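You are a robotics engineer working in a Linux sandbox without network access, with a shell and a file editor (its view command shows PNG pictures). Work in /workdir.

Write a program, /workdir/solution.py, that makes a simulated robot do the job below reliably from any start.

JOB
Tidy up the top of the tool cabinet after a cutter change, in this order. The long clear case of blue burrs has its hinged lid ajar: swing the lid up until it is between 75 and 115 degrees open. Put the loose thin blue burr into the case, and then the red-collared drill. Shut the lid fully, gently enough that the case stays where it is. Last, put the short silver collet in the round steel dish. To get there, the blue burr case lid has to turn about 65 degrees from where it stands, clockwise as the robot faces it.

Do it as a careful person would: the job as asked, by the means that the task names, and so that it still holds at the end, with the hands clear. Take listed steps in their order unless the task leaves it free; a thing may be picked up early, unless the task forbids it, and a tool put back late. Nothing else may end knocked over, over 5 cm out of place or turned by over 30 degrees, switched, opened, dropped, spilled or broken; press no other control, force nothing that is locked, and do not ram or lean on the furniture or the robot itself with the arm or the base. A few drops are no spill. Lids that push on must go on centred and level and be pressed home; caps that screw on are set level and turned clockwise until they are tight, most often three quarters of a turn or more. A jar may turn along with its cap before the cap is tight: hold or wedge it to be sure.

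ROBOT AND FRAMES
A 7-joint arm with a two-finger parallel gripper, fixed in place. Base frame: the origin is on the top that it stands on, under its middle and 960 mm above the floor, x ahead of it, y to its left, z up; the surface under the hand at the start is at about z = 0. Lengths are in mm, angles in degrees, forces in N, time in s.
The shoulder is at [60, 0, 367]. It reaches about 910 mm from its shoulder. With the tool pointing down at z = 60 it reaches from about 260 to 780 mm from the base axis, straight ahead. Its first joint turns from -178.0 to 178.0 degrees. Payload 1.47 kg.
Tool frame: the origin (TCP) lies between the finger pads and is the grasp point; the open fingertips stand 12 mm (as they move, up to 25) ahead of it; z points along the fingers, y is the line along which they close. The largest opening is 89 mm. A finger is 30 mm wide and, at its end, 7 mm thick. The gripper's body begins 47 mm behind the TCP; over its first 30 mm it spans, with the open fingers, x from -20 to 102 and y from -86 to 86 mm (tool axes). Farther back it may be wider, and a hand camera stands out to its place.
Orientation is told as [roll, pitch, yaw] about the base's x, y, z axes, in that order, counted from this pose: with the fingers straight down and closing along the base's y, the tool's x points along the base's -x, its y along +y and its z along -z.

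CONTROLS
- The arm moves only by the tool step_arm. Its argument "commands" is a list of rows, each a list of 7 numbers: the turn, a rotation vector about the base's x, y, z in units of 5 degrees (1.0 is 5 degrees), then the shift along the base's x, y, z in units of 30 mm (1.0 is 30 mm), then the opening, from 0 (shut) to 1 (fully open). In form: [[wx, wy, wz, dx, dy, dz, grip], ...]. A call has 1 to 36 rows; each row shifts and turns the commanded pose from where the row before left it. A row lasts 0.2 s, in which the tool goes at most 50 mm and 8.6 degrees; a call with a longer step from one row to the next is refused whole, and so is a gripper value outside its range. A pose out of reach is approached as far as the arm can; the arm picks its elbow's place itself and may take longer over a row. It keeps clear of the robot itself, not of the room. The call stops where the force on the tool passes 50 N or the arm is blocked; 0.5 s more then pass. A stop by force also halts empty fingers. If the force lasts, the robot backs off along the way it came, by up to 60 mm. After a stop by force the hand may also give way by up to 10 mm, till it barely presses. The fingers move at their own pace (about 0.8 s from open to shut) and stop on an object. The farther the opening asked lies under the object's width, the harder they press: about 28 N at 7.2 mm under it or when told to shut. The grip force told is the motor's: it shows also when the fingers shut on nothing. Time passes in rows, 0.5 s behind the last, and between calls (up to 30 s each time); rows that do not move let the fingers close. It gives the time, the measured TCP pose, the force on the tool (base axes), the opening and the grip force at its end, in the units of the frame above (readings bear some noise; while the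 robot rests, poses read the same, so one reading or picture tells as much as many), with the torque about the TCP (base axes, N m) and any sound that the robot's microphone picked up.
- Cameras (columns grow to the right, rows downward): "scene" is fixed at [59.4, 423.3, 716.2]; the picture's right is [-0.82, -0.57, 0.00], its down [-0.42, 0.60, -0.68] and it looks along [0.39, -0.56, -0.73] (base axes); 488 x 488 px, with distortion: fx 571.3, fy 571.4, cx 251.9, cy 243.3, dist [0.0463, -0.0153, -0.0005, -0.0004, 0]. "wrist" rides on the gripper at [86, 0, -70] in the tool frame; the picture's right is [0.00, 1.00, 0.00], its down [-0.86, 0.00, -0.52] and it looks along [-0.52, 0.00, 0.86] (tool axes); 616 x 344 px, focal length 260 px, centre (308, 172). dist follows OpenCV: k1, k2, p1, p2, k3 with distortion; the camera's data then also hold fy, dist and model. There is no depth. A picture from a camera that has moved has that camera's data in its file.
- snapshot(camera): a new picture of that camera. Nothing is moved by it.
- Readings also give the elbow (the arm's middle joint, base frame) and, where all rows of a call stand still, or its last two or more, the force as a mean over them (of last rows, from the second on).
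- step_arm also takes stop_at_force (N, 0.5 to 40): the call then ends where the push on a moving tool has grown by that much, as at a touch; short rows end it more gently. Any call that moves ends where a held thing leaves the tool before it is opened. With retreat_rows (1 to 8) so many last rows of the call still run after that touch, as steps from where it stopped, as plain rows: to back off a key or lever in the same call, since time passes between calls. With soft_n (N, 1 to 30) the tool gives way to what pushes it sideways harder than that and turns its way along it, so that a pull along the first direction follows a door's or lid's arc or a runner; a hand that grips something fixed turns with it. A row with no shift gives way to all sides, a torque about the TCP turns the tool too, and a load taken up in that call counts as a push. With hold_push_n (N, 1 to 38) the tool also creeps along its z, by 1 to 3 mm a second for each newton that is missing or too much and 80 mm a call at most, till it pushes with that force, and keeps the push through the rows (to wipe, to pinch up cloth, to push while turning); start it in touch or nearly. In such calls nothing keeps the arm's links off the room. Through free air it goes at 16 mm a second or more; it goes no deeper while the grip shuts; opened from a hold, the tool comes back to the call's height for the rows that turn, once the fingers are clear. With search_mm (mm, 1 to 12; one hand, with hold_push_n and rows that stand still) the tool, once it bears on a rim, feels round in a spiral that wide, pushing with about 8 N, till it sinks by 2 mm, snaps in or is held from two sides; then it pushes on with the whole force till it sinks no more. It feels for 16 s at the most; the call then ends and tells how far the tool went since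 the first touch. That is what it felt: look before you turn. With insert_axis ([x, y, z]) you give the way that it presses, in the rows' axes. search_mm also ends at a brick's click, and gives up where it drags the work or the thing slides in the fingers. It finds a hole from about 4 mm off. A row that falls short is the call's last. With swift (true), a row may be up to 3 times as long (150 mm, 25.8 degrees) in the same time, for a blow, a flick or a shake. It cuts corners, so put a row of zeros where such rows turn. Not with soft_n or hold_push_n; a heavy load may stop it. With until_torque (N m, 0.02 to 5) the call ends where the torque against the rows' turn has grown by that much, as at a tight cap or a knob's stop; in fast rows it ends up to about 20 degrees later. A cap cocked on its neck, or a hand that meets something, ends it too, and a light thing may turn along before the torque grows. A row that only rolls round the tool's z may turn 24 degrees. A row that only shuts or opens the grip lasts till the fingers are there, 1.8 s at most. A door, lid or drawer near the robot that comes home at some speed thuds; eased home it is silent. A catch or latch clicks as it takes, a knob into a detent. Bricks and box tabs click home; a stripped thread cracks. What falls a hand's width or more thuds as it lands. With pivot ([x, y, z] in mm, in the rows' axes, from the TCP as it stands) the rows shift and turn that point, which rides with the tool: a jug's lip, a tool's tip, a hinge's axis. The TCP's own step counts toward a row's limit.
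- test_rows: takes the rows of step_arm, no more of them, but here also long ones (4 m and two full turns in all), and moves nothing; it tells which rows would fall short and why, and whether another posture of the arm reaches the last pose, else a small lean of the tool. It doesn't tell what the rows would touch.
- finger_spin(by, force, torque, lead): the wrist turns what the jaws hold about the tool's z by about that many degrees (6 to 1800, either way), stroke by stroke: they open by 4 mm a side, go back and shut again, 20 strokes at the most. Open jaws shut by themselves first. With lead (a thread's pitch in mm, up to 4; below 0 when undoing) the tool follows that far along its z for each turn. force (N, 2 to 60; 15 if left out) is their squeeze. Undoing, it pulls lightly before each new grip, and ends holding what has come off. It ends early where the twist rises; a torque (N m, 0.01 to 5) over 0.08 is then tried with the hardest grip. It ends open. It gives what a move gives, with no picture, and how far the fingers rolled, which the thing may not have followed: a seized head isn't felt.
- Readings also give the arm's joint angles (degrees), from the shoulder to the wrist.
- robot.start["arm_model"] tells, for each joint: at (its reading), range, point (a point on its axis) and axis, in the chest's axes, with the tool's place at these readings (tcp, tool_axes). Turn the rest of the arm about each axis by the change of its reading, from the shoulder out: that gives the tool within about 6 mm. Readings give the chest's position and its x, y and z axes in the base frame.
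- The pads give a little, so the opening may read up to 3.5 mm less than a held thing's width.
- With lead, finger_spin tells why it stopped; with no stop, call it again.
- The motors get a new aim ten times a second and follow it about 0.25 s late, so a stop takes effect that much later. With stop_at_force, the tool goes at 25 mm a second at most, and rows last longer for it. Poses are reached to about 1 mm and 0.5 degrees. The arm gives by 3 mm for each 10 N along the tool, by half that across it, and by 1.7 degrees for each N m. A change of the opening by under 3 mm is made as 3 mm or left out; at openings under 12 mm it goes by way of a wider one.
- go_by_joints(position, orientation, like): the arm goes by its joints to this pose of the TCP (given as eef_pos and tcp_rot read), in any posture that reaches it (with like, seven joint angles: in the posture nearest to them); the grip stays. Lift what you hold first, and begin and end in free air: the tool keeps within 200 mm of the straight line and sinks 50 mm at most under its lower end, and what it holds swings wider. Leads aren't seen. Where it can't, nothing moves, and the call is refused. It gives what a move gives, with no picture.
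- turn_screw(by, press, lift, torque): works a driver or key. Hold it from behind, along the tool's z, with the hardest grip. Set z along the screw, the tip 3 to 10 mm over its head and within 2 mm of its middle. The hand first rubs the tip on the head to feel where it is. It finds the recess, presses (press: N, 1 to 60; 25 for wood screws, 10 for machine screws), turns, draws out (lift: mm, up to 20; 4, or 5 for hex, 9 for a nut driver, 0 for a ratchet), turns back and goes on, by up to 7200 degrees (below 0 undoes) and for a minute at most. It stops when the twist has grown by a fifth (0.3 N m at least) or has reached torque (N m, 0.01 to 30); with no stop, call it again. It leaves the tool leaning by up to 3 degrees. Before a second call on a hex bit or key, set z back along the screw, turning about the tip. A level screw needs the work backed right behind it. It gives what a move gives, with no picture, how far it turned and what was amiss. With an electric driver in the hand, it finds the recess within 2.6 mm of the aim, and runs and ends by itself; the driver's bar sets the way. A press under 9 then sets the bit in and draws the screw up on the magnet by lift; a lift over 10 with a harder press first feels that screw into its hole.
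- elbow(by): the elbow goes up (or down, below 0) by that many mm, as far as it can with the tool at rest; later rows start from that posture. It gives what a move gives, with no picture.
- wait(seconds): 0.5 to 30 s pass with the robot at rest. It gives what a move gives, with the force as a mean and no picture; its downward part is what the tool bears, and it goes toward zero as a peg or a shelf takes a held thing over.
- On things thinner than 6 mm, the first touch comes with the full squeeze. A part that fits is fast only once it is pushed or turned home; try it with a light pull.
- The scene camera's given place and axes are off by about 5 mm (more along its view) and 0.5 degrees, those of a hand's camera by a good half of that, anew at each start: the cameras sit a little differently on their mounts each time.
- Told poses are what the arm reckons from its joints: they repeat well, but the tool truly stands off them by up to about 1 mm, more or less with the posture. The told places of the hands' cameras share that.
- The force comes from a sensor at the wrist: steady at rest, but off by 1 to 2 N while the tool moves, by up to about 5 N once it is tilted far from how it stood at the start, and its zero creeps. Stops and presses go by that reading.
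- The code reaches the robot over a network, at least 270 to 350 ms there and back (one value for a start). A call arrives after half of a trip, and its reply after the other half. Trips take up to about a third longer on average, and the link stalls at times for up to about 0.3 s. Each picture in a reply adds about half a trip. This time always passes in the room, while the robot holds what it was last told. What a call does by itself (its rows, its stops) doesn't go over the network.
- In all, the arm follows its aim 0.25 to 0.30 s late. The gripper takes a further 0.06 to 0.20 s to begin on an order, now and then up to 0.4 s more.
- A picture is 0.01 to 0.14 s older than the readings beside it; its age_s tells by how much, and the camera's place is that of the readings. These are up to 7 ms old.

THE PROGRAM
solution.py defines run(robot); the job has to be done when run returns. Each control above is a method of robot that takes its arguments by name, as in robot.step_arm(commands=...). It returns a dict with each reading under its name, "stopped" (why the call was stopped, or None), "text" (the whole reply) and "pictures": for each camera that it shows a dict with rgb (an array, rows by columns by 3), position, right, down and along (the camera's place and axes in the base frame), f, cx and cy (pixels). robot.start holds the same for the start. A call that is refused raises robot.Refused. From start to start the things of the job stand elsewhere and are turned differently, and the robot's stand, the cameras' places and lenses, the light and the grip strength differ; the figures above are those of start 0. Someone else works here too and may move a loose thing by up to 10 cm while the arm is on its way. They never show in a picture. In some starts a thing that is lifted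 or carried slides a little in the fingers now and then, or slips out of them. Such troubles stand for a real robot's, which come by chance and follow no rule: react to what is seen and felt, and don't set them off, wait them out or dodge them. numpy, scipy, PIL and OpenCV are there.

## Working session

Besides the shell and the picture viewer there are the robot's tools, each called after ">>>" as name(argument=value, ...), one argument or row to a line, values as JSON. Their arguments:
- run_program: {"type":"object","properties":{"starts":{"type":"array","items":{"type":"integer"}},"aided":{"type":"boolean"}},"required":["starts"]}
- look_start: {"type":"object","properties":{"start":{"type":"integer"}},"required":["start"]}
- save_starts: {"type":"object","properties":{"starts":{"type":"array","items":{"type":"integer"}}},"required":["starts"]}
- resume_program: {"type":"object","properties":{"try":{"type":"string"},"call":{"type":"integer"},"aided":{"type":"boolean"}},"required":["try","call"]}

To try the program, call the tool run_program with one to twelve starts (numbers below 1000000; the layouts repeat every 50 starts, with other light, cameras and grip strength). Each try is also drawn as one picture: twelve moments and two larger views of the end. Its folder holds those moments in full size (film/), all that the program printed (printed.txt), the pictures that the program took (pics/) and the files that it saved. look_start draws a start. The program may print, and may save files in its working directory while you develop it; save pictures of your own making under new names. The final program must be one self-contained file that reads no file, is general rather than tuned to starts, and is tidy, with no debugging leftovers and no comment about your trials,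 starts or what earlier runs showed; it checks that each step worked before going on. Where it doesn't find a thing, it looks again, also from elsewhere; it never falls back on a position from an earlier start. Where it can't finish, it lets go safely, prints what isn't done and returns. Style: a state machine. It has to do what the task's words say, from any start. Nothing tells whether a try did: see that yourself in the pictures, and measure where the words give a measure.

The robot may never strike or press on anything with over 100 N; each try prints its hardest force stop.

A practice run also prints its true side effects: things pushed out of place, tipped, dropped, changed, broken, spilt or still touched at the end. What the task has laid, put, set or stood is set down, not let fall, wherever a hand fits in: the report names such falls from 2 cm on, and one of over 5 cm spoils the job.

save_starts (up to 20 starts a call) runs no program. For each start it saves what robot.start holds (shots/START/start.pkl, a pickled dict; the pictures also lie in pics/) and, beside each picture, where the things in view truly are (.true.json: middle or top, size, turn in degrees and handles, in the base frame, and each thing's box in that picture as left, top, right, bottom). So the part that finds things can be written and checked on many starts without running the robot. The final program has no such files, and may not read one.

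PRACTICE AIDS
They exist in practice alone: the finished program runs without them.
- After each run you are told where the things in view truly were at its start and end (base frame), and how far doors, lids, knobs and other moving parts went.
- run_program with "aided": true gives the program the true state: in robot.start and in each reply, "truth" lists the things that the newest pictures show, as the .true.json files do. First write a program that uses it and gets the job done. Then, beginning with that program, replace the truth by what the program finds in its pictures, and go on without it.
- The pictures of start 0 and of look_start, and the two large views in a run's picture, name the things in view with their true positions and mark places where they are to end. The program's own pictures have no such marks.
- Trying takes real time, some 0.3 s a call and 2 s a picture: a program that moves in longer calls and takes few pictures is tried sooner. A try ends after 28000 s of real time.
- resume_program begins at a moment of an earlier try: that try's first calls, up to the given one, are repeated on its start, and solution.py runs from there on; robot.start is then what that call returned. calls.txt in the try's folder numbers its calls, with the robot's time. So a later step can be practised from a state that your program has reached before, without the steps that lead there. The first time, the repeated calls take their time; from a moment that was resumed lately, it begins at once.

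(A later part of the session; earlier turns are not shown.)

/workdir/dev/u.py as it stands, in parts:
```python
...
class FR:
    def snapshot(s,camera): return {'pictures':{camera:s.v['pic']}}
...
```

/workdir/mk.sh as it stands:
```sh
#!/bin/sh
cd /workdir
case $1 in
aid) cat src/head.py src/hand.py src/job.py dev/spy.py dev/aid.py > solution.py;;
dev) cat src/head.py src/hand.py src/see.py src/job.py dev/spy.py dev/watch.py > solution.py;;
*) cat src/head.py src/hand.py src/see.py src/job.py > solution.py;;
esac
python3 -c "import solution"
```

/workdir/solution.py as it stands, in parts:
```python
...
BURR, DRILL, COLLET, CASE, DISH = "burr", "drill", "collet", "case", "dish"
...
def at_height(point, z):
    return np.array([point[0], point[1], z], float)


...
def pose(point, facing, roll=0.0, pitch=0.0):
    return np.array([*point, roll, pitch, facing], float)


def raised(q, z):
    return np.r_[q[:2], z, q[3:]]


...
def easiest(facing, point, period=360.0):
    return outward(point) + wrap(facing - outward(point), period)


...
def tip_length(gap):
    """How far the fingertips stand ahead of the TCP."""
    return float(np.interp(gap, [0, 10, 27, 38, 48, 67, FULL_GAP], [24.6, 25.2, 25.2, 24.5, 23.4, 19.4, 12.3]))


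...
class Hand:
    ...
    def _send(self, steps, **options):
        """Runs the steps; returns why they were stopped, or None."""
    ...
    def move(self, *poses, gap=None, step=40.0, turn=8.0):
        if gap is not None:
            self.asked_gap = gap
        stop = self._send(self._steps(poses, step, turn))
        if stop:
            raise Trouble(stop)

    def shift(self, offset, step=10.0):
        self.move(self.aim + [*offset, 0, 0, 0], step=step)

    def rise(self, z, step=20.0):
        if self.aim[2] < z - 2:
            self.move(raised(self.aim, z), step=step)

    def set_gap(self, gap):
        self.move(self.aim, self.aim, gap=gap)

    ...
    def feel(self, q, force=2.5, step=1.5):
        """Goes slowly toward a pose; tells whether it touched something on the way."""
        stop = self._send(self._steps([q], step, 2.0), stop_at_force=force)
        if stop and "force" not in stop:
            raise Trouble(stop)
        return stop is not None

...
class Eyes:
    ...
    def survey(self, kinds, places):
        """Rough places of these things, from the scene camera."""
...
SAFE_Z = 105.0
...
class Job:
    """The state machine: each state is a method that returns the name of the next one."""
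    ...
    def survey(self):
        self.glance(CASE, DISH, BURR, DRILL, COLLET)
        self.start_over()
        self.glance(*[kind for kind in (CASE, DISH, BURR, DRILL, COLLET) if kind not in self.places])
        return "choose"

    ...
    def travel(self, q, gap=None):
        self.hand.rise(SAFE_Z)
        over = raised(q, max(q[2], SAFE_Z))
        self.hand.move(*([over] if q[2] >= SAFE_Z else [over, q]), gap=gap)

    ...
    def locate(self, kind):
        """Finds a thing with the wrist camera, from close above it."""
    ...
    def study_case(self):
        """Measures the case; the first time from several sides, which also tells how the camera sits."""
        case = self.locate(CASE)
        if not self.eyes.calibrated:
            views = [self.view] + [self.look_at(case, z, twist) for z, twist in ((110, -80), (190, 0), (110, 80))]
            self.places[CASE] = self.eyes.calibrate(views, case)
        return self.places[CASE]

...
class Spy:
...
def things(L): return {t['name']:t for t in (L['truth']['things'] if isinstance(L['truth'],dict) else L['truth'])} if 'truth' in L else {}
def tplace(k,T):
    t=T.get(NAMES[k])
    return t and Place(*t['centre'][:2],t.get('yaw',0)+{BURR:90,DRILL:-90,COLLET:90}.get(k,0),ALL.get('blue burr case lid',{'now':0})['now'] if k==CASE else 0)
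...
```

View /tmp/a.png

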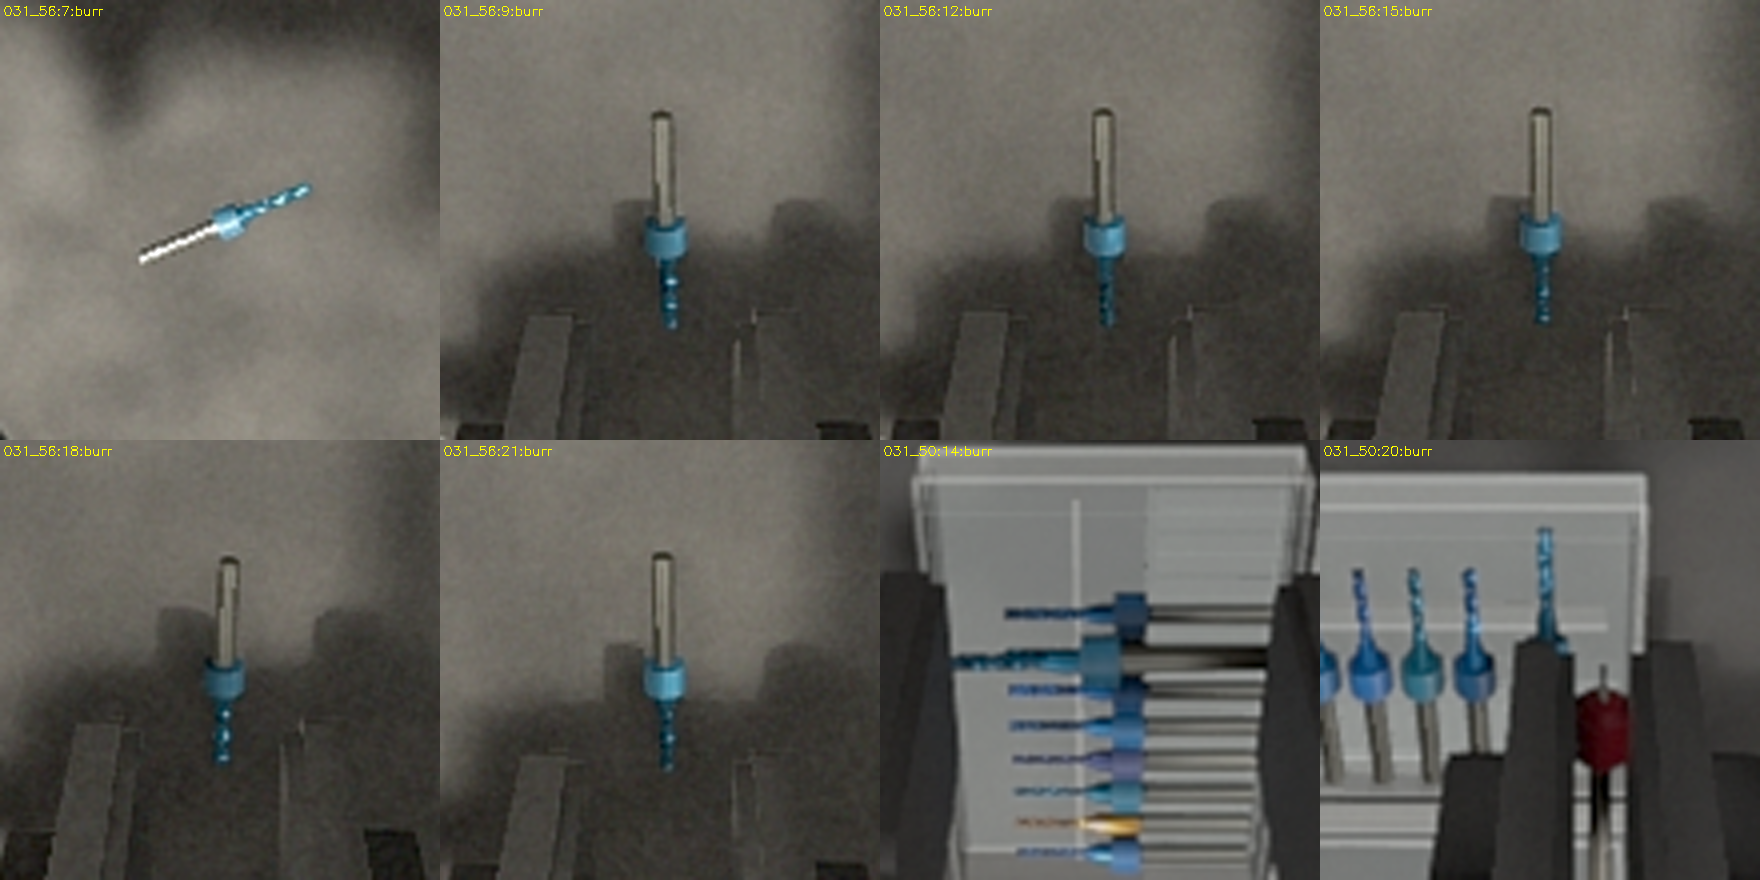

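```bash
cd /workdir && cat > dev/exp_pinch.py <<'E'

def run(robot):
    ALL.update(things(robot.start))
    J=Job(Spy(robot)); J.survey(); J.study_case(); h=J.hand; R={}
    J.locate(BURR)
    for rep in range(6):
        for name,press,gap in (('3.5',3.5,0),('6',6,0),('9',9,0),('1',1,0),('3.5g2',3.5,2.0),('6g2',6,2.0)):
            T=things(robot.snapshot(camera='wrist')); ALL.update(T); rod=tplace(BURR,ALL)
            q=pose(at_height(rod,tip_length(16)),easiest(rod.heading,rod,180))
            if h.pose[2]>100: J.travel(raised(q,SAFE_Z),16.0)
            h.move(raised(q,q[2]+25),raised(q,q[2]+6),gap=16.0,step=15)
            h.feel(raised(q,q[2]-6)); h.shift([0,0,-press]); h.asked_gap=gap
            h._send([h.aim]*3); g=h.gap
            f=h.text.split('wrist_force:')[1].split(']')[0].split(',')[2]
            try: h.move(raised(h.aim,q[2]+2),step=3); g2=h.gap
            except Trouble: g2=-1
            R.setdefault(name,[]).append((g,g2,float(f)))
            h.set_gap(16.0); h.shift([0,0,35],step=12)
    print()
    for k,v in R.items(): print(k,v)
    h.rise(150)
E
./mk.sh dev; cat dev/exp_pinch.py >> solution.py
```

```text
(no output)
```

>>> run_program(
  starts=[56,53],
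  aided=true,
)

```text
start 56: the program crashed; ended at 54 s after 33 calls; force stops 0; side effects: none; picture: runs/032_start56/film.png
truly, at the start (base frame, mm): blue burr case lid middle [410.0, 184.0, 28.0], turned to 29.9 degrees (shut 0.0, open 175.0); 2.1 mm blue burr middle [430.0, 270.0, 1.0], turned 180.0 degrees; blue burr case middle [406.0, 179.0, 7.0], turned 147.0 degrees; red-collared drill middle [350.0, 270.0, 3.0], turned 180.0 degrees; spare collet middle [350.0, 39.0, 5.0], turned 180.0 degrees; screw dish middle [444.0, -57.0, 11.0], turned 122.0 degrees; 1.8 mm blue burr middle [393.0, 192.0, 7.0], turned 147.0 degrees; 1.7 mm blue burr middle [399.0, 188.0, 7.0], turned 147.0 degrees; 1.6 mm blue burr middle [405.0, 184.0, 7.0], turned 147.0 degrees; 1.5 mm blue burr middle [411.0, 180.0, 7.0], turned 147.0 degrees; 1.4 mm blue burr middle [417.0, 176.0, 7.0], turned 147.0 degrees; 1.2 mm blue burr middle [424.0, 172.0, 7.0], turned 147.0 degrees; collared gold burr middle [430.0, 168.0, 7.0], turned 147.0 degrees; 1.0 mm blue burr middle [436.0, 164.0, 7.0], turned 147.0 degrees; top tool cabinet drawer middle [230.0, 219.0, -88.0], slid to 0.0 (shut 0.0, open 375.0)
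truly, at the end (base frame, mm): blue burr case lid middle [410.0, 184.0, 28.0], turned to 29.9 degrees (shut 0.0, open 175.0); 2.1 mm blue burr middle [430.0, 269.0, 1.0], turned 180.0 degrees; blue burr case middle [406.0, 179.0, 7.0], turned 147.0 degrees; red-collared drill middle [350.0, 270.0, 3.0], turned 180.0 degrees; spare collet middle [350.0, 39.0, 5.0], turned 180.0 degrees; screw dish middle [444.0, -57.0, 11.0], turned 122.0 degrees; 1.8 mm blue burr middle [393.0, 192.0, 7.0], turned 147.0 degrees; 1.7 mm blue burr middle [399.0, 188.0, 7.0], turned 147.0 degrees; 1.6 mm blue burr middle [405.0, 184.0, 7.0], turned 147.0 degrees; 1.5 mm blue burr middle [411.0, 180.0, 7.0], turned 147.0 degrees; 1.4 mm blue burr middle [417.0, 176.0, 7.0], turned 147.0 degrees; 1.2 mm blue burr middle [424.0, 172.0, 7.0], turned 147.0 degrees; collared gold burr middle [430.0, 168.0, 7.0], turned 147.0 degrees; 1.0 mm blue burr middle [436.0, 164.0, 7.0], turned 147.0 degrees; top tool cabinet drawer middle [230.0, 219.0, -88.0], slid to 0.0 (shut 0.0, open 375.0); spare nut middle [459.0, -72.0, 4.0], turned 162.0 degrees
truly, parts that move: blue burr case lid turns from 0 (shut) to 175 (open) degrees: 29.9 at the start, 29.9 to 29.9 on the way, 29.9 at the end; top tool cabinet drawer slides from 0 (shut) to 375 (open) mm: 0 at the start, 0 to 0 on the way, 0 at the end
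> survey Traceback (most recent call last):
  File "<frozen runpy>", line 203, in _run_module_as_main
  File "<frozen runpy>", line 88, in _run_code
  File "solution.py", line 1525, in run
    h.feel(raised(q,q[2]-6)); h.shift([0,0,-press]); h.asked_gap=gap
                              ~~~~~~~^^^^^^^^^^^^^^
  File "solution.py", line 225, in shift
    self.move(self.aim + [*offset, 0, 0, 0], step=step)
    ~~~~~~~~~^^^^^^^^^^^^^^^^^^^^^^^^^^^^^^^^^^^^^^^^^^
  File "solution.py", line 222, in move
    raise Trouble(stop)
<run_path>.Trouble: the arm fell short

start 53: the program crashed; ended at 55 s after 33 calls; force stops 0; side effects: none; picture: runs/032_start53/film.png
truly, at the start (base frame, mm): blue burr case lid middle [419.0, 151.0, 28.0], turned to 29.9 degrees (shut 0.0, open 175.0); 2.1 mm blue burr middle [430.0, 220.0, 1.0], turned 180.0 degrees; blue burr case middle [412.0, 152.0, 7.0], turned 86.0 degrees; red-collared drill middle [350.0, 220.0, 3.0], turned 180.0 degrees; spare collet middle [350.0, -11.0, 5.0], turned 180.0 degrees; screw dish middle [518.0, -67.0, 11.0], turned 151.0 degrees; 1.0 mm blue burr middle [414.0, 119.0, 7.0], turned 86.0 degrees; collared gold burr middle [414.0, 126.0, 7.0], turned 86.0 degrees; 1.2 mm blue burr middle [415.0, 133.0, 7.0], turned 86.0 degrees; 1.4 mm blue burr middle [415.0, 141.0, 7.0], turned 86.0 degrees; 1.5 mm blue burr middle [416.0, 148.0, 7.0], turned 86.0 degrees; 1.6 mm blue burr middle [416.0, 155.0, 7.0], turned 86.0 degrees; 1.7 mm blue burr middle [417.0, 163.0, 7.0], turned 86.0 degrees; 1.8 mm blue burr middle [417.0, 170.0, 7.0], turned 86.0 degrees; spare nut middle [539.0, -73.0, 4.0], turned -169.0 degrees; spare nut middle [514.0, -90.0, 4.0], turned 171.0 degrees
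truly, at the end (base frame, mm): blue burr case lid middle [419.0, 151.0, 28.0], turned to 29.9 degrees (shut 0.0, open 175.0); 2.1 mm blue burr middle [430.0, 219.0, 1.0], turned 0.0 degrees; blue burr case middle [412.0, 152.0, 7.0], turned 86.0 degrees; red-collared drill middle [350.0, 220.0, 3.0], turned 180.0 degrees; spare collet middle [350.0, -11.0, 5.0], turned 180.0 degrees; 1.8 mm blue burr middle [417.0, 170.0, 7.0], turned 86.0 degrees; 1.7 mm blue burr middle [417.0, 163.0, 7.0], turned 86.0 degrees; 1.6 mm blue burr middle [416.0, 155.0, 7.0], turned 86.0 degrees; 1.5 mm blue burr middle [416.0, 148.0, 7.0], turned 86.0 degrees; 1.4 mm blue burr middle [415.0, 141.0, 7.0], turned 86.0 degrees; 1.2 mm blue burr middle [415.0, 133.0, 7.0], turned 86.0 degrees; collared gold burr middle [414.0, 126.0, 7.0], turned 86.0 degrees; 1.0 mm blue burr middle [414.0, 119.0, 7.0], turned 86.0 degrees; top tool cabinet drawer middle [230.0, 169.0, -88.0], slid to 0.0 (shut 0.0, open 375.0); second tool cabinet drawer middle [230.0, 169.0, -181.0], slid to 0.0 (shut 0.0, open 375.0)
truly, parts that move: blue burr case lid turns from 0 (shut) to 175 (open) degrees: 29.9 at the start, 29.9 to 29.9 on the way, 29.9 at the end; top tool cabinet drawer slides from 0 (shut) to 375 (open) mm: 0 at the start, 0 to 0 on the way, 0 at the end; second tool cabinet drawer slides from 0 (shut) to 375 (open) mm: 0 at the start, 0 to 0 on the way, 0 at the end
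> survey Traceback (most recent call last):
  File "<frozen runpy>", line 203, in _run_module_as_main
  File "<frozen runpy>", line 88, in _run_code
  File "solution.py", line 1525, in run
    h.feel(raised(q,q[2]-6)); h.shift([0,0,-press]); h.asked_gap=gap
                              ~~~~~~~^^^^^^^^^^^^^^
  File "solution.py", line 225, in shift
    self.move(self.aim + [*offset, 0, 0, 0], step=step)
    ~~~~~~~~~^^^^^^^^^^^^^^^^^^^^^^^^^^^^^^^^^^^^^^^^^^
  File "solution.py", line 222, in move
    raise Trouble(stop)
<run_path>.Trouble: the arm fell short
```

```bash
cd /workdir; cat mk.sh; wc -l src/*.py; cat src/head.py src/hand.py
```

```text
#!/bin/sh
cd /workdir
case $1 in
aid) cat src/head.py src/hand.py src/job.py dev/spy.py dev/aid.py > solution.py;;
dev) cat src/head.py src/hand.py src/see.py src/job.py dev/spy.py dev/watch.py > solution.py;;
*) cat src/head.py src/hand.py src/see.py src/job.py > solution.py;;
esac
python3 -c "import solution"
  156 src/hand.py
  109 src/head.py
  590 src/job.py
  581 src/see.py
 1436 total
"""Tidy the top of the tool cabinet.

Opens the burr case, lays the blue burr and then the red-collared drill in it,
shuts it, and puts the collet in the steel dish.

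Lengths are in mm and angles in degrees, in the base frame unless said otherwise.
"""
from collections import Counter, namedtuple
from copy import copy
from itertools import product

import cv2
import numpy as np
from scipy.ndimage import map_coordinates
from scipy.optimize import least_squares
from scipy.spatial.distance import cdist
from scipy.spatial.transform import Rotation

# ---------------------------------------------------------------- the things

BURR, DRILL, COLLET, CASE, DISH = "burr", "drill", "collet", "case", "dish"

# The case's own axes: x along the hinge, y toward its front, z up from the mat.
CASE_HALF = (42.0, 25.65)
TRAY_HEIGHT = 8.2
WALL_HEIGHT = 14.0
BED_HEIGHT = 5.5
HINGE = np.array([0.0, -26.7, 8.2])
LID_HALF_WIDTH = 41.8
LID_SPAN = (0.8, 52.2)
LID_FACES = (-0.6, 7.75)
SHUT_HEIGHT = 15.3
FREE_BED = (20.0, 40.0)

DISH_RADIUS, DISH_HEIGHT = 45.5, 21.0
RIM_HEIGHT = 10.0

Rod = namedtuple("Rod", "length radius")
RODS = {BURR: Rod(38.0, 1.5), DRILL: Rod(38.0, 3.5), COLLET: Rod(18.0, 5.5)}


class Trouble(Exception):
    """A step did not go as planned."""


def wrap(angle, period=360.0):
    return (angle + period / 2) % period - period / 2


def along(angle):
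    """The level unit vector with this heading."""
    a = np.radians(angle)
    return np.array([np.cos(a), np.sin(a), 0.0])


def heading_of(vector):
    return np.degrees(np.arctan2(vector[1], vector[0]))


def turned(angle):
    return Rotation.from_euler("z", angle, degrees=True).as_matrix()


def at_height(point, z):
    return np.array([point[0], point[1], z], float)


def apart(a, b):
    return float(np.hypot(a[0] - b[0], a[1] - b[1]))


class Place(namedtuple("Place", "x y heading lid", defaults=(0.0, 0.0))):
    """Where a thing lies. A rod's heading is toward its tip; only the case has a lid angle."""

    def world(self, points):
        return np.asarray(points, float) @ turned(self.heading).T + [self.x, self.y, 0.0]

    def local(self, points):
        return (np.asarray(points, float) - [self.x, self.y, 0.0]) @ turned(self.heading)


def on_lid(angle, x, reach, lift):
    """A point of the lid, in the case's axes: so far from the hinge and so far off the lid's plane."""
    c, s = along(angle)[:2]
    return HINGE + [x, reach * c - lift * s, reach * s + lift * c]


def case_boxes(case):
    """The eight corners of the tray and the eight of the lid."""
    tray = [[a * CASE_HALF[0], b * CASE_HALF[1], z] for a in (-1, 1) for b in (-1, 1) for z in (0, TRAY_HEIGHT)]
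    lid = [on_lid(case.lid, a * LID_HALF_WIDTH, r, h) for a in (-1, 1) for r in LID_SPAN for h in LID_FACES]
    return case.world(tray), case.world(lid)


BOX_EDGES = [(i, i | bit) for i in range(8) for bit in (1, 2, 4) if not i & bit]


def body_points(kind, place):
    """Points on the parts of a thing that a finger coming from above would meet."""
    if kind == CASE:
        tray, lid = case_boxes(place)
        tray[:, 2] = WALL_HEIGHT
        return np.vstack([np.linspace(box[i], box[j], 22) for box in (tray, lid) for i, j in BOX_EDGES])
    if kind == DISH:
        return place.world([at_height(DISH_RADIUS * along(a), DISH_HEIGHT) for a in range(0, 360, 5)])
    rod = RODS[kind]
    return place.world([[s, side * rod.radius, 2 * rod.radius]
                        for s in np.linspace(-rod.length / 2, rod.length / 2, 9) for side in (-1, 1)])


# ---------------------------------------------------------------- the hand
#
# A pose is [x, y, z, roll, pitch, facing]: facing is the heading of the tool's x, the camera's
# side, and is kept unwrapped so that it tells how far the wrist is wound.

FULL_GAP = 88.8
ARM_AXIS = np.array([60.0, 0.0, 0.0])
PLATE_EDGE, PLATE_SIDES = 140.0, (-130.0, 220.0)
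WRIST_RANGE = 155.0
DOWN = np.diag([1.0, -1.0, -1.0])
TOLD_ZERO = np.diag([-1.0, 1.0, -1.0])

# A finger's shape: height over its tip, half its width, and its thickness.
FINGER = np.array([[0, 15, 7.5], [14, 15, 14], [38, 15, 15], [46, 17, 20], [56, 20, 28], [62, 20, 44]])
CAMERA_AT = np.array([86.0, 0.0, -70.0])


def pose(point, facing, roll=0.0, pitch=0.0):
    return np.array([*point, roll, pitch, facing], float)


def raised(q, z):
    return np.r_[q[:2], z, q[3:]]


def tool_axes(q):
    return Rotation.from_euler("yxz", q[[4, 3, 5]], degrees=True).as_matrix() @ DOWN


def pose_by(spot, point, facing, roll=0.0, pitch=0.0):
    """The pose that brings a spot of the tool (in tool axes) to a point."""
    q = pose(point, facing, roll, pitch)
    q[:3] -= tool_axes(q) @ spot
    return q


def outward(point):
    """The facing at which the wrist is in the middle of its range."""
    return heading_of(np.asarray(point[:2]) - ARM_AXIS[:2])


def easiest(facing, point, period=360.0):
    return outward(point) + wrap(facing - outward(point), period)


def beside_plate(spot, margin):
    """Whether a spot is within a margin of the plate that the robot stands on."""
    return spot[0] < PLATE_EDGE + margin and PLATE_SIDES[0] - margin < spot[1] < PLATE_SIDES[1] + margin


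def tip_length(gap):
    """How far the fingertips stand ahead of the TCP."""
    return float(np.interp(gap, [0, 10, 27, 38, 48, 67, FULL_GAP], [24.6, 25.2, 25.2, 24.5, 23.4, 19.4, 12.3]))


def clearance(q, gap, points):
    """The least sideways distance between upright fingers at this pose and these points."""
    x, y, z = ((points - q[:3]) @ tool_axes(q)).T
    up = tip_length(gap) - z
    dx = np.abs(x) - np.interp(up, FINGER[:, 0], FINGER[:, 1])
    dy = np.abs(y) - np.interp(up, FINGER[:, 0], FINGER[:, 2]) - gap / 2
    distance = np.hypot(np.maximum(dx, 0), np.maximum(dy, 0)) + np.minimum(np.maximum(dx, dy), 0)
    return float(distance[up > -2].min(initial=99.0))


class Hand:
    """Moves the tool through poses and raises Trouble where a move ends early."""

    def __init__(self, robot):
        self.robot = robot
        self.asked_gap = min(robot.start["finger_gap"], FULL_GAP)
        self._read(robot.start, 0.0)
        self.aim = self.pose

    def _read(self, reply, facing):
        told = Rotation.from_euler("xyz", reply["tcp_rot"], degrees=True).as_matrix() @ TOLD_ZERO
        pitch, roll, seen = Rotation.from_matrix(told @ DOWN).as_euler("yxz", degrees=True)
        self.pose = pose(reply["eef_pos"], facing + wrap(seen - facing), roll, pitch)
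        self.gap = reply["finger_gap"]
        self.text = reply["text"]

    def _row(self, a, b):
        turn = Rotation.from_matrix(tool_axes(b) @ tool_axes(a).T).as_rotvec(degrees=True)
        return [*(turn / 5).tolist(), *((b - a)[:3] / 30).tolist(), float(self.asked_gap / FULL_GAP)]

    def _steps(self, poses, step, turn):
        steps = [self.aim]
        for q in poses:
            change = q - steps[-1]
            count = max(1, np.ceil(np.linalg.norm(change[:3]) / step), np.ceil(np.abs(change[3:]).sum() / turn))
            steps += list(np.linspace(steps[-1], q, int(count) + 1)[1:])
        return steps

    def _send(self, steps, **options):
        """Runs the steps; returns why they were stopped, or None."""
        for first in range(0, len(steps) - 1, 36):
            part = steps[first:first + 37]
            reply = self.robot.step_arm(commands=[self._row(a, b) for a, b in zip(part, part[1:])], **options)
            self._read(reply, (part[0][5] + part[-1][5]) / 2)
            self.aim = part[-1]
            miss = self.pose - self.aim
            if reply["stopped"] or np.linalg.norm(miss[:3]) > 8 or np.abs(miss[3:]).max() > 4:
                self.aim = self.pose
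                return reply["stopped"] or "the arm fell short"
        return None

    def move(self, *poses, gap=None, step=40.0, turn=8.0):
        if gap is not None:
            self.asked_gap = gap
        stop = self._send(self._steps(poses, step, turn))
        if stop:
            raise Trouble(stop)

    def shift(self, offset, step=10.0):
        self.move(self.aim + [*offset, 0, 0, 0], step=step)

    def rise(self, z, step=20.0):
        if self.aim[2] < z - 2:
            self.move(raised(self.aim, z), step=step)

    def set_gap(self, gap):
        self.move(self.aim, self.aim, gap=gap)

    def shut(self):
        """Shuts the fingers; a jolt as they meet the thing is no reason to stop short."""
        self.asked_gap = 0.0
        if self._send([self.aim] * 3):
            self.set_gap(0.0)

    def feel(self, q, force=2.5, step=1.5):
        """Goes slowly toward a pose; tells whether it touched something on the way."""
        stop = self._send(self._steps([q], step, 2.0), stop_at_force=force)
        if stop and "force" not in stop:
            raise Trouble(stop)
        return stop is not None

    def reaches(self, *poses):
        steps = self._steps(poses, 400.0, 90.0)
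        rows = [self._row(a, b) for a, b in zip(steps, steps[1:])]
        return "every row is in reach" in self.robot.test_rows(commands=rows)["text"]

    def unwind(self, q):
        """Goes to a pose high above the mat by the joints, elbow up and the wrist unwound."""
        told = Rotation.from_matrix(tool_axes(q) @ TOLD_ZERO).as_euler("xyz", degrees=True)
        like = [outward(q), 0, 0, 120, 0, 55, outward(q) - q[5]]
        reply = self.robot.go_by_joints(position=q[:3].tolist(), orientation=told.tolist(),
                                        like=[float(v) for v in like])
        self._read(reply, q[5])
        self.aim = self.pose if reply["stopped"] else q
        if reply["stopped"]:
            raise Trouble(reply["stopped"])

    def tip_height(self):
        return self.pose[2] - tip_length(self.gap)
```

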